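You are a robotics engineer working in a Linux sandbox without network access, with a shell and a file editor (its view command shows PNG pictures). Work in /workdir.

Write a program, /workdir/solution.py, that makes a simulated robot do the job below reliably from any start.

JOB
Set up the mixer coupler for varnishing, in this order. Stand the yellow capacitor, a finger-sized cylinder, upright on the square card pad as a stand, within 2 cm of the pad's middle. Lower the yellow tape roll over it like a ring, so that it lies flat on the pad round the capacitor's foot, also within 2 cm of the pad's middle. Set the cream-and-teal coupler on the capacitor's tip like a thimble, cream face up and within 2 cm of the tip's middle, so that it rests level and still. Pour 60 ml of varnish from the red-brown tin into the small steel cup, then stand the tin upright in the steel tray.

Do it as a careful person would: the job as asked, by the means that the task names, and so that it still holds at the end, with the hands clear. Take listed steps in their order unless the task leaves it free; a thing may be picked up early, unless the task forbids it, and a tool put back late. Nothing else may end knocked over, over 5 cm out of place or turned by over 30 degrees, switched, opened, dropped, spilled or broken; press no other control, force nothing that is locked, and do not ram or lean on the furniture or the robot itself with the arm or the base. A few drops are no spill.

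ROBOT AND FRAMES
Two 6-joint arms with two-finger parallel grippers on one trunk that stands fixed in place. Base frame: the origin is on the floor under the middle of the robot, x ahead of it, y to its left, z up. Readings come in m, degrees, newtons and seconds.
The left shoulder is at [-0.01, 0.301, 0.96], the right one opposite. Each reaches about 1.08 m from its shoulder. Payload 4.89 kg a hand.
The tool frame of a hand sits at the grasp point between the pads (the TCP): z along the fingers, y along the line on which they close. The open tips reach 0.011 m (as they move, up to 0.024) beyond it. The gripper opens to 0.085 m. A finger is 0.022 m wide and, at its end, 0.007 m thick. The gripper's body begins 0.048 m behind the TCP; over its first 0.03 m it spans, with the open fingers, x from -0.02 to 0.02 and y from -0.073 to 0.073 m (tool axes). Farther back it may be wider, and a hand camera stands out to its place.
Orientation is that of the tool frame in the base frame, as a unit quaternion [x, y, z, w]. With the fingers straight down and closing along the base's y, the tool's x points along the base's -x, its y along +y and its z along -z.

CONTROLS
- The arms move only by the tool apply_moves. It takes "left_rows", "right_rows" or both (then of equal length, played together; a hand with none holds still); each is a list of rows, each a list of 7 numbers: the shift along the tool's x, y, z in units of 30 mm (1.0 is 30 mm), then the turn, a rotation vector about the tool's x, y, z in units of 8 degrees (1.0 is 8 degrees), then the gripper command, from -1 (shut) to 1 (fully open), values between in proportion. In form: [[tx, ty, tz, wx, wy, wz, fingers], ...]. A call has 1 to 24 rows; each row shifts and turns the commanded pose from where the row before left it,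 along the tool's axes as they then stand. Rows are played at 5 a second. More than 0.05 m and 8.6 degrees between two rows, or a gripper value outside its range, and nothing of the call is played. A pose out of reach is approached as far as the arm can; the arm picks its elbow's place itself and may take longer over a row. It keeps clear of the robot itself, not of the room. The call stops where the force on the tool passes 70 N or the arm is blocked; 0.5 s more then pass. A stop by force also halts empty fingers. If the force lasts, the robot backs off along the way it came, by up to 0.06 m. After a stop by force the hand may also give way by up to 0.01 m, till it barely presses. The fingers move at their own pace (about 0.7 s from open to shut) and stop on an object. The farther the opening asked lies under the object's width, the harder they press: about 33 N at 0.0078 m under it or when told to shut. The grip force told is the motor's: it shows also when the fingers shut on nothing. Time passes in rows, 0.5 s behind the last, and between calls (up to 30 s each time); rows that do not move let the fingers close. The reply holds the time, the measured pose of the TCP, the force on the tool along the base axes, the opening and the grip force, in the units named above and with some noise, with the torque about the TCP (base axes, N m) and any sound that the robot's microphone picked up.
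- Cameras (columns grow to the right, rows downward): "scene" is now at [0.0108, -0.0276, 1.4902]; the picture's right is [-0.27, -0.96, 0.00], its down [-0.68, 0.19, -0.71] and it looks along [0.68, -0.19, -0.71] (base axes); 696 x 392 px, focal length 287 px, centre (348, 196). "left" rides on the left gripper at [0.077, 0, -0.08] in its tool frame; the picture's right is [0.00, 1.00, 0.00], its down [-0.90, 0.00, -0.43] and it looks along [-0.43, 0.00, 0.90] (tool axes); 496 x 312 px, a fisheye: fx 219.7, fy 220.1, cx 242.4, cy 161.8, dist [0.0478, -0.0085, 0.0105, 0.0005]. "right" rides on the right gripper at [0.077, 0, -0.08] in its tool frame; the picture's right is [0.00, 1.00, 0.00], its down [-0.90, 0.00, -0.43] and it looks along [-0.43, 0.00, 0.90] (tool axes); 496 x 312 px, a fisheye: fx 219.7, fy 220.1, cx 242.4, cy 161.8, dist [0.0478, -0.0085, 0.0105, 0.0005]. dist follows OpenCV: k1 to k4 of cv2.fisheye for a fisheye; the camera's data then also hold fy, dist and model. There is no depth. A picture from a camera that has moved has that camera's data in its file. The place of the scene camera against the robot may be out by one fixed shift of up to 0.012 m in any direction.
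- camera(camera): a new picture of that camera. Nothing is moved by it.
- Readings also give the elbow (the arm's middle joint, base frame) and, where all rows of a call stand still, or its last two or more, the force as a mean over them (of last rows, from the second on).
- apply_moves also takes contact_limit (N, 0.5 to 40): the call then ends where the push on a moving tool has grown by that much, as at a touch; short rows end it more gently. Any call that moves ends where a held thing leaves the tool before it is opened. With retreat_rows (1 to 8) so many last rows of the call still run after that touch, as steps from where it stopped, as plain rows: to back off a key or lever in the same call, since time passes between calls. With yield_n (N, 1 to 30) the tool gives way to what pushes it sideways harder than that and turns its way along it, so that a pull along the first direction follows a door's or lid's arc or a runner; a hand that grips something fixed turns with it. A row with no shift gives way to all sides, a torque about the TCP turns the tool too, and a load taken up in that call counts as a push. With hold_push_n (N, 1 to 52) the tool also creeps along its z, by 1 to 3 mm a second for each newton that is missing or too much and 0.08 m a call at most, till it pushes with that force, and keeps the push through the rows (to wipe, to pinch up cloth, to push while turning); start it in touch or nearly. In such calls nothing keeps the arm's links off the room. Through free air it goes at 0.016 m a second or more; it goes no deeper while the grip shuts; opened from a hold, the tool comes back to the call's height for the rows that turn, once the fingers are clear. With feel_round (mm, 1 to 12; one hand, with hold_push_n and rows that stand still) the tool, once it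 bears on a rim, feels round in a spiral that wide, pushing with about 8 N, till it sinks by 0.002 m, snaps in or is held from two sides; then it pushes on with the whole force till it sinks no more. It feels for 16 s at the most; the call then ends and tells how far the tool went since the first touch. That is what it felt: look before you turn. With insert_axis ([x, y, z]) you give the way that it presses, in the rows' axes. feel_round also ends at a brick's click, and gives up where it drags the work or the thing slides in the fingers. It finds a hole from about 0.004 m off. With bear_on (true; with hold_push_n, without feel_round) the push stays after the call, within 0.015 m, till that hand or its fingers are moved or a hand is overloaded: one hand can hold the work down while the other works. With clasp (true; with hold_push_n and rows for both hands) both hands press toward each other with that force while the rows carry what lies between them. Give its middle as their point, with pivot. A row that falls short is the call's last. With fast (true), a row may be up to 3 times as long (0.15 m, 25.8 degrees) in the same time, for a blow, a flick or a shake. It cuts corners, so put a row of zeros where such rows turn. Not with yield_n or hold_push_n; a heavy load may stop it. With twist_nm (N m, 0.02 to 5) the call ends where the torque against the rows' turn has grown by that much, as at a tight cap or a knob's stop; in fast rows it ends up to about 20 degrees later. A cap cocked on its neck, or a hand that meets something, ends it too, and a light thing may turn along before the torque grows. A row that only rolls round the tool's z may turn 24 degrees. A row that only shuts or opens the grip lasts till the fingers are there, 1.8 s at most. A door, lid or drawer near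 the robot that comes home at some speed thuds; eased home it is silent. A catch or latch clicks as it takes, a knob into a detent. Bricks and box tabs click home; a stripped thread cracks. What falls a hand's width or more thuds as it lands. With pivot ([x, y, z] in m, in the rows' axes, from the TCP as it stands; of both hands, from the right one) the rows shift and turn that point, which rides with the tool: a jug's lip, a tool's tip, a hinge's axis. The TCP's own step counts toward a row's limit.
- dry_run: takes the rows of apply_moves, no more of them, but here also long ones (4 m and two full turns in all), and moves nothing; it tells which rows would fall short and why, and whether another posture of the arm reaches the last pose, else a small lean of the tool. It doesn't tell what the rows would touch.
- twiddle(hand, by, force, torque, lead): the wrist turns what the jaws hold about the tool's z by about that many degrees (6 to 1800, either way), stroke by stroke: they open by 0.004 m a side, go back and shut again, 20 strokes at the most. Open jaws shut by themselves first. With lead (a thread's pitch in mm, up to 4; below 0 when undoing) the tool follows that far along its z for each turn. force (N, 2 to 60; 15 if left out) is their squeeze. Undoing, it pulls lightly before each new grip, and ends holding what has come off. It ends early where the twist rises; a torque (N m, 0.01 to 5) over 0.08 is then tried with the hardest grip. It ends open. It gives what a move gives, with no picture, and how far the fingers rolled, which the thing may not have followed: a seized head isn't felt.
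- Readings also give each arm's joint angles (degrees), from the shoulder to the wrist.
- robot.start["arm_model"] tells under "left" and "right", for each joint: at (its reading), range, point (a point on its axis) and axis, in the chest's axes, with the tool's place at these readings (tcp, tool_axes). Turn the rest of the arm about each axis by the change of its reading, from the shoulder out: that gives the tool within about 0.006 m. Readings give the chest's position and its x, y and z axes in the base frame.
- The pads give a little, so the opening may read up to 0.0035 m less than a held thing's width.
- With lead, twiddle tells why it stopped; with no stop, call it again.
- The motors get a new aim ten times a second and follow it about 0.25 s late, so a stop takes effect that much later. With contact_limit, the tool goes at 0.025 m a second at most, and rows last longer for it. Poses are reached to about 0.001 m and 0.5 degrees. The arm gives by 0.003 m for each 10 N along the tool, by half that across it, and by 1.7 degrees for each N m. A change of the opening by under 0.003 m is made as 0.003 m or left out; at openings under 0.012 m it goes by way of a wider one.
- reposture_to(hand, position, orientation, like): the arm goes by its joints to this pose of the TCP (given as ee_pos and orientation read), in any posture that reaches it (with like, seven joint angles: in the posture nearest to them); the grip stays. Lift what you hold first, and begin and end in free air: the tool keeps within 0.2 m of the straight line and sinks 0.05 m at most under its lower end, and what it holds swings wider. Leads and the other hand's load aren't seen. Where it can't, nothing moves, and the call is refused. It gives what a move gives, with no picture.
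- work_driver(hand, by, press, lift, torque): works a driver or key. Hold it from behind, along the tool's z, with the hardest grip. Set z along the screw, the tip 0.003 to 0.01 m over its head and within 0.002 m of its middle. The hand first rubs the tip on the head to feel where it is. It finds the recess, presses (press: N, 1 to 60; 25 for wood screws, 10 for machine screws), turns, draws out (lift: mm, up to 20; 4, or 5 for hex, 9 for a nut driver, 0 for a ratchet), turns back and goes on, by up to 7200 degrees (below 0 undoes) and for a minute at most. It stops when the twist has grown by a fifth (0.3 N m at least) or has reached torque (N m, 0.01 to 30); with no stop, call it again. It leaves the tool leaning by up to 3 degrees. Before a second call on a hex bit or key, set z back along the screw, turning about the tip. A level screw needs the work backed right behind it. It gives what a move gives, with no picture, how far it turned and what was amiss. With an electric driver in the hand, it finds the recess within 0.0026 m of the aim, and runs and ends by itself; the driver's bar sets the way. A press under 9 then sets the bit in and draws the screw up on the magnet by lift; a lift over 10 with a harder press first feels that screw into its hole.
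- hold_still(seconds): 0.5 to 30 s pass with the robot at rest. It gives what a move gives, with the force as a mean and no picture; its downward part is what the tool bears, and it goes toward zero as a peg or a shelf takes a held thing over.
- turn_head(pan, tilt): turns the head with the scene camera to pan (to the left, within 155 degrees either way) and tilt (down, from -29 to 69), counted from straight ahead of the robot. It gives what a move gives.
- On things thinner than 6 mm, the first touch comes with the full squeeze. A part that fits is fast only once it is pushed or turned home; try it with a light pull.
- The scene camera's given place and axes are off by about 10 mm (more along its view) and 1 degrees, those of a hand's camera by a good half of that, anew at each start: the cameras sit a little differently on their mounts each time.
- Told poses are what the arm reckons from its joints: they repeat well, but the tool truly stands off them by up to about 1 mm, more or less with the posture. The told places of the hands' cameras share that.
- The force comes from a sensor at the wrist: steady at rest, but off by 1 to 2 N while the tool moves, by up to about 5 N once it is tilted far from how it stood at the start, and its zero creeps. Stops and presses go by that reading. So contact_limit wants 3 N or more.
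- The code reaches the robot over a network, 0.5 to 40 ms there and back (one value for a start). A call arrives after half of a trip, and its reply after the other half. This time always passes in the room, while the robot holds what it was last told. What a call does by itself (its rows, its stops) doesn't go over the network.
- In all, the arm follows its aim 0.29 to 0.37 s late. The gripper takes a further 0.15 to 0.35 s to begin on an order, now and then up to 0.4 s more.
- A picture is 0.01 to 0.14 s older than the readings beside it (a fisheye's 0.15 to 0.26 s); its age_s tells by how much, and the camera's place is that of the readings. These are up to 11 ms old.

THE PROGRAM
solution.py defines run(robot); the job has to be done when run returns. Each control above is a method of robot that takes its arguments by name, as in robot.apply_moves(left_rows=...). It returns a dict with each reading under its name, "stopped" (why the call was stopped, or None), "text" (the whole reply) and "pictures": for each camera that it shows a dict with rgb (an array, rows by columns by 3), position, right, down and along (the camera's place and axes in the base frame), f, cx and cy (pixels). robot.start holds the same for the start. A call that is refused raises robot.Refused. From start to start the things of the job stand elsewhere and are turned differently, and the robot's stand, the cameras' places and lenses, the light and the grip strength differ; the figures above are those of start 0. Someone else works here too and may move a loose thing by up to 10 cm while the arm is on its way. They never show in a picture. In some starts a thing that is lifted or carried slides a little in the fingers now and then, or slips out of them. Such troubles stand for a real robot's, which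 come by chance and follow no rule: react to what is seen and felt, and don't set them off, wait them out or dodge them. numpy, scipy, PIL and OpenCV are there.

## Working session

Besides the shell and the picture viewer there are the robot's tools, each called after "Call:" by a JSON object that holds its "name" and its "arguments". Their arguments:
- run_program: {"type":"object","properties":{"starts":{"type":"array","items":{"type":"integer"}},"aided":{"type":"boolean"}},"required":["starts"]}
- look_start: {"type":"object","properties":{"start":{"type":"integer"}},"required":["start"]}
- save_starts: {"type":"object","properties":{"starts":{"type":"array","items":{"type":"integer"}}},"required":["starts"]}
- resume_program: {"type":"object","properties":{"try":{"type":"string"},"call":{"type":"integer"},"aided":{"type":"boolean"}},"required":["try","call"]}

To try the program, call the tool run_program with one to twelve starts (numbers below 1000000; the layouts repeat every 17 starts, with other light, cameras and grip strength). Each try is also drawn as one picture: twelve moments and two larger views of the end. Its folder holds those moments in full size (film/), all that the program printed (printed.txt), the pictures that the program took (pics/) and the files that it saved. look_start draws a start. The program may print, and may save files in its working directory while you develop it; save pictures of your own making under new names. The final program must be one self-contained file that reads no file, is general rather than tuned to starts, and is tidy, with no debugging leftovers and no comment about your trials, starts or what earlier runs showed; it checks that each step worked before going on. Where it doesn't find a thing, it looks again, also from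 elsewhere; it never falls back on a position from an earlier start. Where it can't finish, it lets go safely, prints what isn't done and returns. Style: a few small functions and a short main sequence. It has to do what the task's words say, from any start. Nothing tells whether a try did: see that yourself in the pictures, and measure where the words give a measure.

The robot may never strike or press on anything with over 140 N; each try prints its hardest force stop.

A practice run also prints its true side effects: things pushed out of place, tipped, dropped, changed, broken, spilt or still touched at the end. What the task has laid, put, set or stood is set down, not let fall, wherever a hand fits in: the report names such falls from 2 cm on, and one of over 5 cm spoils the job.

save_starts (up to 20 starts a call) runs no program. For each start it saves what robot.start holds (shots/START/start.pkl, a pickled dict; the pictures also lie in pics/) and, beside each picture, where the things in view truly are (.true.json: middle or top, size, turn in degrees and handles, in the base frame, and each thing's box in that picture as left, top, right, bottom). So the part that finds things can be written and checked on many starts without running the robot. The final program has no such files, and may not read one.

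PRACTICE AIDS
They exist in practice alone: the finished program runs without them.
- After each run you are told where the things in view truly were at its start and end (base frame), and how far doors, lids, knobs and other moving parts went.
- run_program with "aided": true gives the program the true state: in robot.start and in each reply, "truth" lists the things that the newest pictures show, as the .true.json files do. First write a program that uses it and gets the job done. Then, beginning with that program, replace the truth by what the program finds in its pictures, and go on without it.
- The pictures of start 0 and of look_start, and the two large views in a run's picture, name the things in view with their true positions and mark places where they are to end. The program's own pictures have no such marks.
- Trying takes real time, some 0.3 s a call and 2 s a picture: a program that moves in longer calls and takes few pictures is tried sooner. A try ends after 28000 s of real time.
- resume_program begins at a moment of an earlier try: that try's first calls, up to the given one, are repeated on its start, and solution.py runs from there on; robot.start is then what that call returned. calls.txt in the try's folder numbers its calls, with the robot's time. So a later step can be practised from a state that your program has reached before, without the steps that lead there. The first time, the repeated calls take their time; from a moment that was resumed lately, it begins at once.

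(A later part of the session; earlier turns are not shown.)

View /workdir/pics/tip.png

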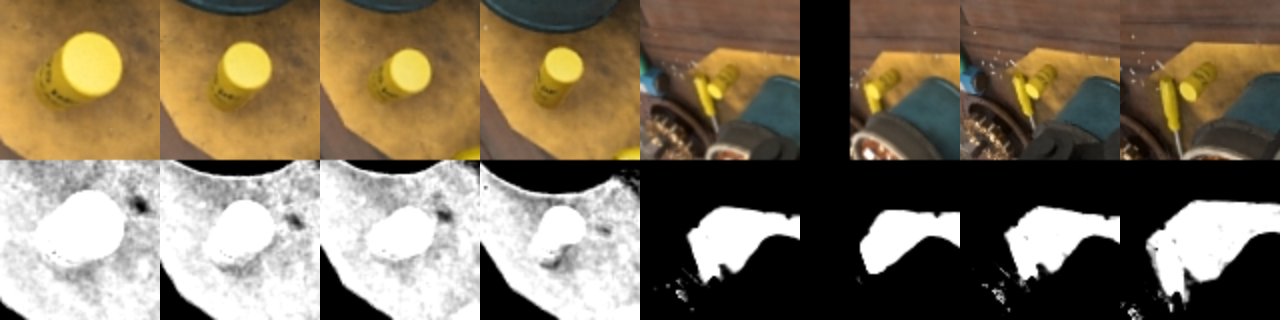

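```bash
cd /workdir/dev; ls; wc -l p*.py; cat p1_head.py; cat p2_see.py
```

```text
aided1.py
bak1
bak2
base.py
build.sh
cam.py
colours.py
dry.py
e1.py
e2.py
e3.py
e4.py
e5.py
e6.py
lib.py
lib2.py
logs.py
mont.py
mounts.pkl
old_p2_see.py
p1_head.py
p2_see.py
p3_arm.py
p4_job.py
rec.py
replay.py
slipx.py
spill.py
t_43.py
t_c2.py
t_cal.py
t_cand.py
t_carry.py
t_col.py
t_cup.py
t_fall.py
t_false.py
t_fit.py
t_gauge.py
t_hand.py
t_loc.py
t_locate.py
t_lying.py
t_lying2.py
t_mask.py
t_plan.py
t_pool.py
t_pool2.py
t_pool3.py
t_pool4.py
t_pool5.py
t_reach.py
t_search.py
t_seat.py
t_shape.py
t_shape2.py
t_shape3.py
t_shape4.py
t_short.py
t_slide.py
t_slip.py
t_tin.py
t_tin2.py
t_tin3.py
t_track.py
t_track2.py
t_v.py
tipx.py
   80 p1_head.py
  333 p2_see.py
  162 p3_arm.py
  476 p4_job.py
 1051 total
"""Stack capacitor, tape roll and coupler on the card pad, pour 60 ml of varnish, put the tin in the tray.

Poses are 4 x 4 matrices in the base frame, lengths are in metres and angles in degrees. A thing's own
frame has its origin in the middle of its foot and z along its axis.
"""
from dataclasses import dataclass
from itertools import product

import cv2
import numpy as np
from scipy.optimize import least_squares
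from scipy.spatial.transform import Rotation

TABLE = 0.76
CARRY = TABLE + 0.15  # the tool's height on its way from one place to the next
OPEN = 0.085
DOSE = 60
UP = np.array([0.0, 0.0, 1.0])


class Trouble(Exception):
    """A step did not work out."""


# ---------------------------------------------------------------- geometry

def shift(x=0.0, y=0.0, z=0.0):
    pose = np.eye(4)
    pose[:3, 3] = x, y, z
    return pose


def turn(x=0.0, y=0.0, z=0.0):
    """The pose turned by a rotation vector."""
    pose = np.eye(4)
    pose[:3, :3] = Rotation.from_rotvec([x, y, z], degrees=True).as_matrix()
    return pose


def nudged(pose, numbers):
    """A pose shifted and turned in its own frame."""
    return pose @ shift(*numbers[:3]) @ turn(*numbers[3:6])


def rotvec(pose):
    return Rotation.from_matrix(pose[:3, :3]).as_rotvec(degrees=True)


def apply(pose, points):
    return np.asarray(points) @ pose[:3, :3].T + pose[:3, 3]


def bearing(vector):
    return np.degrees(np.arctan2(vector[1], vector[0]))


def tilt_of(pose):
    return np.degrees(np.arccos(np.clip(pose[2, 2], -1, 1)))


def ring(radius, height, count=48):
    angles = (np.arange(count) + 0.5) * 2 * np.pi / count
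    return np.column_stack([radius * np.cos(angles), radius * np.sin(angles), np.full(count, height)])


def drum(radius, low, high, count=48):
    return np.vstack([ring(radius, low, count), ring(radius, high, count)])


def oblong(length, width, height):
    return np.array([[1, 1, 0], [-1, 1, 0], [-1, -1, 0], [1, -1, 0]]) * [length / 2, width / 2, 0] + height * UP


def leaning(lean):
    """The tool pointing down and, by lean, toward +x, with its camera on the upper side."""
    return turn(y=-lean) @ turn(x=180)


inv, norm = np.linalg.inv, np.linalg.norm


# ---------------------------------------------------------------- the things

@dataclass
class Kind:
    """What a thing looks like and how it is held."""
    half: tuple         # radius, or half length and half width
    height: float
    turns: range        # turns about its axis from which to try its outline
    zones: list         # (share of its height, from and to counted outward from its edge, colour, least share)
    edges: list         # (corners of a convex part, the tone that is high inside it)
    hold: tuple = None  # the grip point's height on the thing and its z in the tool frame
    sides: range = range(0, 360, 10)  # from which it can be gripped

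    def outside(self, points):
        """How far points in the thing's frame lie outside its edge, seen from above."""
        if len(self.half) == 1:
            return norm(points[..., :2], axis=-1) - self.half[0]
        return (abs(points[..., :2]) - self.half).max(-1)

    def parts(self, pose):
        return [(apply(pose, corners), tone) for corners, tone in self.edges]

    def balls(self, pose):
        """Balls (x, y, z, radius) that cover it."""
        middles = apply(pose, drum(max(self.half) - 0.009, 0.009, self.height - 0.009, 8))
        return np.column_stack([middles, np.full(len(middles), 0.012)])


KINDS = {
    "coupler": Kind((0.024,), 0.026, range(0, 45, 15),
                    [(1, -1, -0.019, "dim", 0.7), (1, -0.012, -0.002, "cream", 1), (1, 0.005, 0.013, "dim", 1)],
                    [(drum(0.0268, 0.023, 0.026, 8), "light"), (ring(0.0086, 0.026), "dark")],
                    (0.023, 0.009), range(0, 360, 45)),
    "pad": Kind((0.041, 0.04), 0.003, range(0, 360, 15),
                [(1, -0.012, -0.003, "card", 1), (1, 0.004, 0.012, "wood", 1)],
                [(np.array([[-40, 41, 3], [42, 39.5, 3], [43, -33.5, 3], [-46.5, -38, 3]]) / 1000, "light")]),
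    "tray": Kind((0.08, 0.11), 0.035, range(-5, 6, 10), [(1, -1, -0.005, "steel", 1), (1, 0.008, 0.025, "warm", 0.7)],
                 [(oblong(0.16, 0.22, 0.035), "grey shade")]),
    "tape": Kind((0.026,), 0.018, range(1),
                 [(1, -1, -0.012, "plain", 1), (1, -0.007, -0.001, "sunny", 0.8), (0.5, -0.007, 0, "yellow", 0.4),
                  (1, 0.004, 0.012, "dim", 1)],
                 [(drum(0.0261, 0, 0.018), "yellow"), (ring(0.0173, 0.018), "dark")], (0.0125, 0.015)),
    "capacitor": Kind((0.0133,), 0.052, range(1),
                      [(1, -1, -0.003, "sunny", 1), (0.5, -1, -0.003, "yellow", 1), (0, -1, -0.003, "yellow", 0.9),
                       (0, 0.003, 0.012, "plain", 0.8)], [(drum(0.0133, 0, 0.0515), "yellow")], (0.036, 0.008)),
    "tin": Kind((0.0415,), 0.065, range(1),
                [(1, -1, -0.005, "yellow", 0.25), (1, -0.012, -0.002, "steel", 0.35), (1, -0.012, -0.002, "lining", 1),
                 (1, 0.004, 0.012, "warm", 1)], [(drum(0.0427, 0.06, 0.065), "grey glint shade")], (0.043, 0.0)),
    "cup": Kind((0.031,), 0.045, range(1),
                [(1, -1, -0.003, "lining", 1), (1, -0.009, -0.002, "cool", 0.8), (1, 0.005, 0.014, "warm", 0.9),
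                 (0, 0.008, 0.02, "wood", 0.6)],
                [(ring(0.031, 0.045), "grey glint shade")]),
}
THINGS = list(KINDS)

# Things that have fallen over. The x of one that lies on its side points to its top.
ASLANT = apply(shift(-0.014, 0, 0.02) @ turn(y=81), np.vstack([drum(0.0268, 0.022, 0.026, 8), ring(0.0205, 0)]))
FALLEN = {
    "flipped coupler": Kind((0.021,), 0.026, range(1), [(1, -1, -0.004, "teal", 1), (1, 0.012, 0.02, "warm", 0.7)],
                            [(drum(0.0205, 0.004, 0.026), "grey")], (0.019, 0.012)),
    "lying coupler": Kind((0.014, 0.023), 0.048, range(0, 360, 30),
                          [(0.5, -1, -0.002, "cool", 0.9), (0.5, -1, 0, "teal", 0.25), (0.5, 0.01, 0.02, "warm", 0.6)],
                          [(ASLANT, "grey"), (ASLANT[:16], "light")], (0.022, 0.009), range(-15, 16, 15)),
    "lying capacitor": Kind((0.026, 0.0133), 0.0266, range(-5, 6, 10),
                            [(0.5, -1, -0.003, "yellow", 0.85), (0.5, 0.005, 0.014, "plain", 0.9)],
                            [(apply(shift(-0.026, 0, 0.0133) @ turn(y=90), drum(0.0133, 0, 0.052)), "yellow")],
                            (0.017, 0.012), range(-15, 16, 15)),
}
KINDS.update(FALLEN)
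BORE, FLOOR = 0.0405, 0.0025  # the tin's inner radius and the height of its floor
SECTION = 5620  # the millilitres that it takes per metre of depth


# ---------------------------------------------------------------- seeing

def ramp(values, low, high):
    return np.clip((values - low) / (high - low), 0, 1)


def sample(image, pixels):
    pixels = pixels.astype(np.float32)
    return cv2.remap(image, pixels[..., 0], pixels[..., 1], cv2.INTER_LINEAR)


class View:
    """A hand camera's picture, its colours measured against the wood of the bench."""

    def __init__(self, picture, mount):
        self.picture, self.mount, self.calibrated = picture, mount, not np.array_equal(mount, np.eye(4))
        self.told = shift(*picture["position"])
        self.told[:3, :3] = np.column_stack([picture["right"], picture["down"], picture["along"]])
        logs = np.log(cv2.GaussianBlur(picture["rgb"].astype(np.float32), (0, 0), 0.6) + 6)
        r, g, b = logs.transpose(2, 0, 1)
        wood = (abs(r - g - 0.34) < 0.16) & (abs(g - b - 0.21) < 0.19) & (g > 3.7)
        r, g, b = (logs - np.median(logs[wood if wood.any() else g > 0], axis=0)).transpose(2, 0, 1)
        light = (np.exp(g) + np.exp(b)) / 2
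        self.tones = {"yellow": np.exp(g) - 0.7 * np.exp(b), "light": light, "dark": -light, "wet": g - b,
                      "grey": 1.5 * (g - r), "blue": 1.3 * (b - (r + g) / 2), "glint": np.log(light) / 2, "shade": -np.log(light) / 2}
        warm, bright = ramp(r - g, -0.2, -0.12), ramp(g, 0.3, 0.55)
        yellow = ramp(g - b, 0.15, 0.28) * ramp(r - g, 0.1, 0)
        steel = (1 - warm) * ramp(g - b, 0.05, -0.03)
        self.colours = {"yellow": yellow, "plain": 1 - yellow, "dim": 1 - bright, "steel": steel, "warm": warm,
                        "cream": ramp(r - g, -0.17, -0.23) * bright * (1 - yellow), "lining": np.maximum(1 - warm, yellow), "cool": 1 - warm,
                        "card": ramp(r - g, -0.07, -0.15) * bright * (1 - yellow) * ramp(g - b, -0.06, 0),
                        "wood": warm * (1 - bright) * (1 - yellow), "sunny": np.maximum(yellow, bright),
                        "teal": ramp(r - g, -0.45, -0.55)}
        rows, columns = np.indices(g.shape)
        self.clear = np.float32((np.hypot(columns - picture["cx"], rows - picture["cy"]) < 240) & (rows < len(g) - 10))

    @property
    def camera(self):
        return self.told @ self.mount

    def pixels(self, points):
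        """Where points of the base frame lie in the picture."""
        x, y, z = np.moveaxis(apply(inv(self.camera), points), -1, 0)
        off = np.hypot(x, y) + 1e-9
        angle = np.arctan2(off, z)
        bend = angle * np.polyval([*self.picture["dist"][::-1], 1], angle ** 2) / off
        return np.stack([self.picture["cx"] + self.picture["f"] * x * bend,
                         self.picture["cy"] + self.picture["fy"] * y * bend], -1)

    def shows(self, points):
        """The share of the points that nothing of the hand hides."""
        return float(sample(self.clear, self.pixels(points)[None]).mean())

    def share(self, colour, points):
        return float(sample(self.colours[colour], self.pixels(points)[None]).mean())

    def outline(self, corners, count=64):
        """Evenly spaced points round a convex body as the camera sees it, each as a blend of its corners."""
        seen = apply(inv(self.camera), corners)
        order = cv2.convexHull(np.float32(seen[:, :2] / np.maximum(seen[:, 2:], 1e-3)), returnPoints=False).ravel()
        order = np.append(order, order[0])
        rays = seen[order] / norm(seen[order], axis=1)[:, None]
        way = np.append(0, np.cumsum(norm(np.diff(rays, axis=0), axis=1)))
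        stops = (np.arange(count) + 0.5) / count * way[-1]
        return np.column_stack([np.interp(stops, way, order == corner) for corner in range(len(corners))])

    def hide(self, corners):
        cv2.fillPoly(self.clear, [np.int32(self.pixels(self.outline(corners) @ corners).round())], 0)

    def edges(self, corners, tones, reach):
        """Look across a body's outline for its edge: (blends of corners, normals, pixels found, contrasts)."""
        blends = self.outline(corners)
        pixels = self.pixels(blends @ corners)
        scale = self.picture["f"] / norm(corners.mean(0) - self.camera[:3, 3])
        reach = max(2.0, max(reach, 0.0012) * scale)
        along = np.roll(pixels, -1, 0) - np.roll(pixels, 1, 0)
        normals = along[:, ::-1] * [1, -1] / (norm(along, axis=1)[:, None] + 1e-9)
        steps = np.arange(-reach - 2, reach + 2.1, 0.25)
        lines = pixels[:, None] + steps[:, None] * normals[:, None]
        profiles = np.array([cv2.GaussianBlur(sample(self.tones[tone], lines), (7, 3), 0) for tone in tones.split()])
        drops, steps = (profiles[..., :-12] - profiles[..., 12:]).max(0), steps[7:-7]
        before, drop, after = drops[:, :-2], drops[:, 1:-1], drops[:, 2:]
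        peaks = np.maximum(drop, 0) * (drop >= before) * (drop > after)
        best = np.arange(len(pixels)), (peaks * np.exp(-0.5 * (steps / reach) ** 2)).argmax(1)
        fine = np.clip((after - before)[best] / (2 * (2 * drop - before - after)[best] + 1e-9), -1, 1)
        found = pixels + (steps[best[1]] + 0.25 * fine)[:, None] * normals
        shown = sample(self.clear, pixels[None])[0] > 0.5
        return blends[shown], normals[shown] / max(1.0, 0.0008 * scale), found[shown], peaks[best][shown]

    def likeness(self, kind, grid, yaws):
        """For each turn and each place of a grid: how much it looks like the kind, and how well it is seen (0..1)."""
        def mean(image, zone):
            return cv2.filter2D(image, -1, np.float32(zone / zone.sum()), borderType=cv2.BORDER_CONSTANT)

        cell = norm(grid[1, 0] - grid[0, 0])
        cells = int((norm(kind.half) + 0.025) / cell)
        near = np.dstack([*(np.indices((2 * cells + 1,) * 2) - cells) * cell, np.zeros((2 * cells + 1,) * 2)])
        outsides = [kind.outside(apply(turn(z=-yaw), near)) for yaw in yaws]
        layers = {share: self.pixels(grid + share * kind.height * UP) for share in {zone[0] for zone in kind.zones}}
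        likes = 1
        for share, low, high, colour, least in kind.zones:
            clear, coloured = [sample(image, layers[share]) for image in (self.clear, self.clear * self.colours[colour])]
            zones = [(low <= outside) & (outside <= high) for outside in outsides]
            shares = np.array([mean(coloured, zone) / np.maximum(mean(clear, zone), 0.3) for zone in zones])
            likes = likes * ramp(shares, 0.3 * least, least)
        steepness = ((self.camera[2, 3] - grid[..., 2]) / norm(self.camera[:3, 3] - grid, axis=-1)) ** 4
        return likes, steepness * ramp(mean(sample(self.clear, layers[max(layers)]), outsides[0] < 0.01), 0.4, 0.9)


def fit(views, bodies, slack, reaches=(0.006, 0.003, 0, 0)):
    """Fit outlines to the edges in the views. bodies(numbers) lists (corners, tone); slack is each number's scale.

    Returns the numbers and the share of the outlines along which an edge was found.
    """
    def misses(scaled):
        parts = bodies(scaled * slack)
        return np.concatenate([((view.pixels(blends @ parts[part][0]) - found) * normals).sum(1)
                               for view, part, blends, normals, found, _ in marks])

    scaled, slack = np.zeros(len(slack)), np.array(slack)
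    for reach in reaches:
        parts = bodies(scaled * slack)
        marks = [(view, part, *view.edges(*parts[part], reach)) for view in views for part in range(len(parts))]
        trust = ramp(np.concatenate([mark[-1] for mark in marks]), 0.03, 0.15)
        if len(trust) < 24 * len(views):
            return scaled * slack, 0.0
        scaled = least_squares(lambda trial: np.append(misses(trial) * trust, trial), scaled,
                               loss="cauchy", f_scale=0.5 + 250 * reach, xtol=1e-3, ftol=1e-4).x
    return scaled * slack, float(np.mean(trust * (abs(misses(scaled)) < 1)))


def refine(view, name, starts, slack, reaches):
    """The pose, near one of the starts, at which the thing's outline fits best, and how well (0..1)."""
    fits = [(start, *fit([view], lambda numbers: KINDS[name].parts(nudged(start, numbers)), slack, reaches))
            for start in starts]
    start, numbers, share = max(fits, key=lambda result: result[2])
    return nudged(start, numbers), share


def settle(view, name, starts):
    """Refine the place of a thing that stands at a known height, though the camera may show it too near or too far."""
    kind = KINDS[name]
    slack = (0.01, 0.01, 0.001 if view.calibrated else 0.008, 0, 0, 20 * (len(kind.turns) > 1))
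    pose, share = refine(view, name, starts, slack, (0.006, 0.003, 0, 0))
    ray = apply(pose, kind.height * UP) - view.camera[:3, 3]
    return shift(*ray * (starts[0] - pose)[2, 3] / ray[2]) @ pose, share


def locate(views, name, middle, reach, taken=()):
    """Search round a middle for the thing, by its colours and then its outline: (pose, sureness 0..1).

    It is not sought where other things stand; taken lists these as (kind, pose).
    """
    kind = KINDS[name]
    cell, rim = max(0.002, kind.half[0] / 14), norm(kind.half) + 0.025
    xs, ys = [np.arange(-far - rim, far + rim, cell) for far in reach]
    grid = np.stack(np.meshgrid(xs, ys, [0], indexing="ij"), -1)[:, :, 0] + middle
    yaws = range(0, 180, 15) if len(kind.half) > 1 else [0]
    likes, weights = map(np.array, zip(*[view.likeness(kind, grid, yaws) for view in views]))
    scores = (likes * weights[:, None]).sum(0) / (weights.sum(0) + 0.1 * weights.max() + 1e-3)
    score = np.sqrt(scores.max(0)) * (abs(xs[:, None]) <= reach[0]) * (abs(ys) <= reach[1])
    for other, pose in taken:
        score *= other.outside(apply(inv(pose), grid)) > 0
    best = shift(*middle), 0.0
    for _ in range(10):
        row, column = np.unravel_index(score.argmax(), score.shape)
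        if score[row, column] > max(best[1], 0.3):
            start = shift(*grid[row, column]) @ turn(z=yaws[scores[:, row, column].argmax()])
            fits = [settle(views[index], name, [start @ turn(z=yaw) for yaw in kind.turns])
                    for index in np.argsort(-weights[:, row, column])[:2]]
            pose, share = max(fits, key=lambda result: result[1])
            sureness = score[row, column] * np.mean([share for _, share in fits])
            best = max(best, (pose, sureness), key=lambda result: result[1])
        score *= norm(grid - grid[row, column], axis=-1) > kind.half[0] + 0.01
    return best


def true_mount(name, views, poses):
    """How the camera really sits, from views of one thing and where each one saw it: (mount, pose, share)."""
    def seated(numbers):
        for view in views:
            view.mount = nudged(np.eye(4), numbers)
        return nudged(poses[0], [*numbers[6:9], 0, 0, numbers[9]])

    def misses(scaled):
        middle = apply(seated(scaled * slack), top)
        return np.append([view.pixels(middle) for view in views] - seen, 0.3 * scaled)

    kind = KINDS[name]
    top, spin = kind.height * UP, 20 * (len(kind.turns) > 1)
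    seen = np.array([view.pixels(apply(pose, top)) for view, pose in zip(views, poses)])
    slack = np.array([0.007] * 3 + [1] * 3 + [0.02, 0.02, 0, 0])
    rough = least_squares(misses, np.zeros(10), loss="soft_l1").x * slack
    fine, share = fit(views, lambda numbers: kind.parts(seated(rough + numbers)),
                      [0.005] * 3 + [1] * 3 + [0.01, 0.01, 0.002, spin], (0.003, 0, 0))
    pose = seated(rough + fine)
    pose[2, 3] = poses[0][2, 3]
    return views[0].mount, pose, share


def by_print(views, poses):
    """The lying capacitor's pose, turned so that x points to its top: the bold print is on that half."""
    def ink(view, pose, side):
        band = np.vstack([ring(0.0133, side * along) for along in (0.003, 0.006, 0.009)])
        points = apply(pose @ shift(z=0.0133) @ turn(y=90), band)
        away = norm(points - view.camera[:3, 3], axis=1)
        return view.share("dim", points[away < np.percentile(away, 30)])

    lead = sum(np.clip(ink(view, pose, 1) - ink(view, pose, -1), -0.05, 0.05) * pose[:3, 0]
               for view, pose in zip(views, poses))
    return poses[-1] @ turn(z=180 * (lead @ poses[-1][:3, 0] < 0))


# ---------------------------------------------------------------- the varnish
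# A level is the height of the varnish's surface over the middle of the tin's floor.

def volume(tin, level):
    """Millilitres below a level in a tilted tin."""
    across = np.linspace(-BORE, BORE, 200)
    depths = (level + across * norm(tin[2, :2])) / tin[2, 2]
    return SECTION * np.average(np.maximum(depths, 0), weights=np.sqrt(BORE ** 2 - across ** 2))


def brim(tin):
    """The level at which the varnish runs over the lip."""
    return (KINDS["tin"].height - FLOOR) * tin[2, 2] - BORE * norm(tin[2, :2])


def pool(tin, level):
    """Corners of the varnish's surface in a tilted tin."""
    corners, uphill = ring(BORE, 0), tin[2, :2]
    depths = (level - corners[:, :2] @ uphill) / tin[2, 2]
    corners[:, :2] += np.outer(np.minimum(depths, 0), uphill) * tin[2, 2] / (uphill @ uphill + 1e-9)
    corners[:, 2] = np.clip(FLOOR + depths, FLOOR, KINDS["tin"].height)
    return apply(tin, corners)


def dry_floor(tin, level):
    """Corners of the part of a tilted tin's floor that lies above the varnish."""
    corners, uphill = ring(BORE - 0.0018, FLOOR), tin[2, :2]
    corners[:, :2] += np.outer(np.maximum(level - corners[:, :2] @ uphill, 0), uphill) / (uphill @ uphill)
    return apply(tin, corners)


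def gauge(view, tin):
    """Look into the tin, which may have tipped in the jaws: its pose, the varnish's level, and the fit's share."""
    def tipped(numbers):
        return tin @ top @ shift(*numbers[:3]) @ turn(y=numbers[3]) @ inv(top), level + numbers[4]

    def bodies(numbers):
        state = tipped(numbers)
        parts = KINDS["tin"].parts(state[0]) + [(pool(*state), "wet shade")]
        return parts + [(dry_floor(*state), "glint")] if level < -0.67 * lowest else parts

    top, lowest = shift(z=KINDS["tin"].height), -BORE * norm(tin[2, :2])
    level = max(np.arange(lowest + 0.008, brim(tin) + 0.005, 0.001),
                key=lambda trial: np.minimum(view.edges(pool(tin, trial), "wet", 0)[3], 0.3).sum())
    numbers, share = fit([view], bodies, [0.003, 0.001, 0.003, 3, 0.005], (0.003, 0.0015, 0, 0))
    return *tipped(numbers), share
```

```bash
cd /workdir/dev; cat p3_arm.py; cat rec.py; cat build.sh
```

```text
# ---------------------------------------------------------------- moving

# Balls (x, y, z, radius) in the tool frame that cover the open gripper and its camera.
HAND = np.array([[0, side * y, z, radius] for side in (-1, 1) for y, z, radius in
                 [(0.046, 0.0, 0.012), (0.048, -0.02, 0.014), (0.055, -0.042, 0.02), (0.055, -0.066, 0.022)]]
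                + [[0, 0, -0.09, 0.042], [0, 0, -0.14, 0.045], [0, 0, -0.19, 0.045], [0.077, 0, -0.09, 0.035]])


class Arm:
    """One arm with its gripper and camera."""

    def __init__(self, robot, side, reading):
        self.robot, self.side, self.reading = robot, side, reading
        self.aim, self.grip = self.pose, 1.0
        self.mount, self.calibrated = np.eye(4), False
        self.held = self.seat = self.source = None  # the thing's name, its pose in the tool frame, where it was gripped
        self.level = None  # of the varnish, when it was last seen in the held tin
        model = robot.start["arm_model"][side]
        points, across = np.array(model["point"]), np.array(model["axis"][1])
        self.base = points[0] + robot.start["chest position"]
        self.offset = (points[5] - points[0]) @ across
        self.span = sum(norm(np.cross(points[b] - points[a], across)) for a, b in [(1, 3), (3, 4)])
        self.wrist = norm(np.cross(points[6] - points[5], model["axis"][6]))
        self.length = abs((model["tcp"] - points[5]) @ model["axis"][6])

    def read(self, name):
        return np.array(self.reading[f"{self.side}_{name}"])

    @property
    def pose(self):
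        pose = shift(*self.read("ee_pos"))
        pose[:3, :3] = Rotation.from_quat(self.read("orientation")).as_matrix()
        return pose

    def posture(self, pose):
        """At a tool pose: reach to spare, the arm's bearing, the last joint (0..360), the wrist joints' places."""
        last = pose[:3, 3] - self.length * pose[:3, 2]
        out = last - self.base
        pan = np.arctan2(out[1], out[0]) - np.arcsin(np.clip(self.offset / norm(out[:2]), -1, 1))
        across = np.array([-np.sin(pan), np.cos(pan), 0])
        link = np.cross(pose[:3, 2], across)
        middle = last - self.wrist * link / norm(link)
        first = middle - self.offset * across
        roll = bearing(link @ pose[:3, :2]) % 360
        return self.span - norm(first - self.base), np.degrees(pan), roll, np.array([last, middle, first])

    def heading(self, pose):
        """Bearing of the tool's x, counted so that it does not wrap within the last joint's range."""
        _, pan, roll, _ = self.posture(pose)
        return pan + roll + (bearing(pose[:3, 1]) + 270 - pan - roll) % 360 - 180

    def reaches(self, pose):
        spare, _, roll, _ = self.posture(pose)
        return spare > 0.008 and 12 < roll < 348

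    def balls(self, pose, load):
        """Balls (x, y, z, radius) that cover hand, load and wrist at a pose."""
        hand = np.array([*HAND, *load])
        hand[:, :3] = apply(pose, hand[:, :3])
        return np.vstack([hand, np.column_stack([self.posture(pose)[3], [0.06] * 3])])

    def within_reach(self, pose):
        """The pose, drawn in toward the shoulder as far as need be."""
        for _ in range(3):
            spare, pan, _, _ = self.posture(pose)
            pose = shift(*min(0.0, spare - 0.004) * turn(z=pan)[:3, 0]) @ pose
        return pose

    def between(self, start, end):
        """The way between two poses as a function of 0..1."""
        first, last = self.heading(start), self.heading(end)
        rest = turn(z=-first) @ start
        change = rotvec(inv(rest) @ turn(z=-last) @ end)

        def way(part):
            pose = turn(z=first + part * (last - first)) @ rest @ turn(*part * change)
            pose[:3, 3] = start[:3, 3] + part * (end[:3, 3] - start[:3, 3])
            return self.within_reach(pose) if part < 1 else pose
        return way

    def play(self, poses, **limits):
        """Run through the poses, one a row. Returns why the arm stopped early, or None."""
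        for first in range(0, len(poses), 24):
            part = [self.aim, *poses[first:first + 24]]
            steps = [inv(a) @ b for a, b in zip(part, part[1:])]
            rows = [[*(step[:3, 3] / 0.03).tolist(), *(rotvec(step) / 8).tolist(), self.grip] for step in steps]
            self.reading, self.aim = self.robot.apply_moves(**{f"{self.side}_rows": rows}, **limits), part[-1]
            miss = inv(self.aim) @ self.pose
            why = self.reading["stopped"] or (norm(miss[:3, 3]) > 0.01 or norm(rotvec(miss)) > 3) and "it fell short"
            if why or norm(miss[:3, 3]) > 0.002:
                self.aim = self.pose
            if why:
                return why
        return None

    def follow(self, way, step=0.045, twist=8.0):
        """Go along way(0..1) in calls that start and end softly, by at most step and twist a row."""
        marks = [way(part) for part in np.linspace(0, 1, 25)]
        moves = [inv(a) @ b for a, b in zip(marks, marks[1:])]
        rows = 12 * np.pi * max(max(norm(move[:3, 3]) / step, norm(rotvec(move)) / twist) for move in moves)
        calls = int(rows // 24) + 1
        eased = (1 - np.cos(np.linspace(0, np.pi, int(rows / calls) + 2)[1:])) / 2
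        for call in range(calls):
            why = self.play([way((call + part) / calls) for part in eased])
            if why:
                raise Trouble(f"the {self.side} arm was stopped: {why}")

    def go(self, pose, **pace):
        self.follow(self.between(self.aim, pose), **pace)

    def rise(self):
        if self.aim[2, 3] < CARRY - 0.005:
            self.go(self.within_reach(shift(z=CARRY - self.aim[2, 3]) @ self.aim), step=0.03)

    def feel(self, pose, step=0.005):
        """Bring the tool to a pose, but stop at a touch. Returns how much of the way was left."""
        move = inv(self.pose) @ pose
        way = self.between(self.aim, shift(*(self.aim - self.pose)[:3, 3]) @ pose)
        parts = np.linspace(0, 1, int(max(norm(move[:3, 3]) / step, norm(rotvec(move)) / 2)) + 2)[1:]
        touched = self.play([way(part) for part in parts], contact_limit=4)
        if self.held and self.empty:
            raise Trouble(f"the {self.held} slipped out")
        return norm((pose - self.pose)[:3, 3]) if touched else 0.0

    def jaws(self, width):
        """Drive the jaws to an opening. Returns the opening at which they stop."""
        self.grip = 2 * width / OPEN - 1
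        self.play([self.aim])
        return float(self.read("gripper_width"))

    @property
    def empty(self):
        return self.read("gripper_width") < 1.4 * KINDS[self.held].half[-1]

    def wait(self, seconds):
        self.reading = self.robot.hold_still(seconds=seconds)

    def look(self):
        """Take a picture, and note how far a held thing has slid."""
        view = View(self.robot.camera(camera=self.side)["pictures"][self.side], self.mount)
        if self.held:
            starts = [shift(z=-sag) @ self.pose @ self.seat for sag in (0, 0.004, 0.008)]
            pose, share = refine(view, self.held, starts, (0.003, 0.001, 0.003, 0, 0, 0), (0.003, 0.0015, 0))
            if self.held == "tin":
                pose, level, share = gauge(view, pose)
                self.level = level if share > 0.5 else None
            if share > 0.5:
                self.seat = inv(self.pose) @ pose
        return view

    def masked(self, view):
        """The view with the fingers and what they hold left out."""
        opening = self.read("gripper_width")
        tip = 0.024 - 0.15 * opening
        finger = [(opening / 2, tip), (opening / 2 + 0.009, tip), (0.4 * opening, -0.06), (0.05 + 0.3 * opening, -0.06)]
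        for side in (-1, 1):
            view.hide(apply(self.pose, [[x, side * y, z] for x in (-0.014, 0.014) for y, z in finger]))
        if self.held:
            kind = KINDS[self.held]
            view.hide(apply(self.pose @ self.seat, drum(kind.half[0] + 0.003, 0, kind.height)))
        return view


# ---- development wrapper: records every call and reply, and compares with the truth where it is given
import pickle as _pickle, traceback as _tb, sys as _sys, contextlib as _ctx
_job_run = run
_KEYS = {'capacitor':'fan capacitor','tape':'tape roll','coupler':'mixer coupler','pad':'card pad','tin':'varnish tin','cup':'oil cup','tray':'parts tray'}
_S = dict(truth={}, time=0, job=None)
def _tag():
    f, names = _sys._getframe(2), []
    while f:
        if isinstance(f.f_locals.get('self'), Job):
            _S['job'] = f.f_locals['self']
            names.append(f.f_code.co_name + ''.join(':'+f.f_locals[k] for k in ('target','name') if isinstance(f.f_locals.get(k), str))[:22])
        f = f.f_back
    return '<'.join(names[:2])
class _Rec:
    def __init__(s, robot):
        s.robot, s.start, s.Refused, s.log = robot, robot.start, robot.Refused, [('start', {}, robot.start, '')]
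    def __getattr__(s, name):
        def call(**kw):
            r = getattr(s.robot, name)(**kw); tag = _tag(); _S['tag'] = tag
            if _S['job']:
                r['dev'] = dict(places={k: v.copy() for k, v in _S['job'].bench.places.items()}, arms={a.side: (a.mount, a.held, a.seat) for a in _S['job'].arms})
            s.log.append((name, kw, r, tag)); _S['time'] = r.get('time', _S['time']); _S['n'] = len(s.log)-1
            for t in r.get('truth', []):
                for n, k in _KEYS.items():
                    if k in t['name']:
                        o = _S['truth'].get(n); _S['truth'][n] = t
                        if o and norm(np.subtract(o['centre'], t['centre'])) > .004 and n not in [(a.held or '-').split()[-1] for a in _S['job'].arms] and 'check' not in tag:
                            _p('** MOVED', n, np.round(np.subtract(t['centre'], o['centre'])*1000), 'tilt', t['tilt'])
            if r.get('stopped') and 'contact_limit' not in kw or 'left the tool' in str(r.get('stopped')): _p('** STOP', r['stopped'])
            return r
        return call
import resource as _res, time as _time
def _p(*a): print(f"{_S.get('n',0):3d} {_S['time']:5.0f}", *a, '' if '**' in str(a[0]) else f"[{_res.getrusage(_res.RUSAGE_SELF).ru_maxrss>>10}M {_time.process_time():.0f}s]")
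def _err(name, pose):
    t = _S['truth'].get(name.split()[-1])
    if not t: return ''
    return 'err %s tilt %d' % (np.round((apply(pose, KINDS[name].height/2*UP) - t['centre'])*1000).astype(int).tolist(), t['tilt'])
def _wrap(owner, name, show):
    f = owner[name] if isinstance(owner, dict) else getattr(owner, name)
    def g(*a, **k):
        r = f(*a, **k); show(r, *a); return r
    owner.__setitem__(name, g) if isinstance(owner, dict) else setattr(owner, name, g)
def _refined(r, view, name, starts, *rest):
    who = _sys._getframe(2).f_code.co_name
    if who == 'settle' and _sys._getframe(3).f_code.co_name == 'sight': _S['share'] = r[1]
    if who == 'look': _S['hand'] = f'hand {r[1]:.2f} {_err(name, r[0])}'
_wrap(globals(), 'refine', _refined)
_wrap(globals(), 'locate', lambda r, views, name, *a: (len(views) > 1 or r[1] > _S['share']) and _p('locate', name, len(views), round(r[1],2), _err(name, r[0])))
_wrap(globals(), 'true_mount', lambda r, name, views, *a: _p('mount', len(views), np.round(r[0][:3,3]*1000,1), np.round(rotvec(r[0]),1), round(r[2],2), _err(name, r[1])))
_wrap(globals(), 'gauge', lambda r, view, tin: _p('gauge %.1f room %.1f share %.2f tilt %.1f keep %.1f' % (volume(*r[:2]), volume(r[0], brim(r[0])), r[2], tilt_of(r[0]), _S['job'].keep or 0)))
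_wrap(Bench, 'sight', lambda r, b, view, name: _p('sight', _S['tag'][:30], name, 'moved %.1f share %.2f' % (r*1000, _S.pop('share', 0)), _err(name, b.places[name]), _S.pop('hand', '')))
_wrap(Bench, 'plan', lambda r, b, arm, name, target, *a: _sys._getframe(2).f_code.co_name == 'close_in' and _p('plan', arm.side, name, target, np.round(r, 1)))
_wrap(Arm, 'feel', lambda r, *a: r and _p('touch, left %.1f' % (r*1000)))
_wrap(Arm, 'jaws', lambda r, arm, w: w == 0 and _p('width %.1f' % (r*1000)))
_wrap(Job, 'tumble', lambda r, job, name: _p('** tumbled', name, _S['truth'][name.split()[-1]]['tilt']))
def run(robot):
    rec = _Rec(robot)
    try:
        with open('out.txt', 'w', buffering=1) as f, _ctx.redirect_stdout(f):
            import faulthandler; faulthandler.enable(f)
            _job_run(rec)
    except Exception:
        _tb.print_exc(file=_sys.stdout)
    finally:
        _pickle.dump(rec.log, open('log.pkl', 'wb'))
        print(''.join(l for l in open('out.txt') if l[:1] in 'TDN' or '**' in l), end='')
cd /workdir/dev; cat p1_head.py p2_see.py p3_arm.py p4_job.py $@ > ../solution.py; python -m py_compile ../solution.py; wc -l ../solution.py
```

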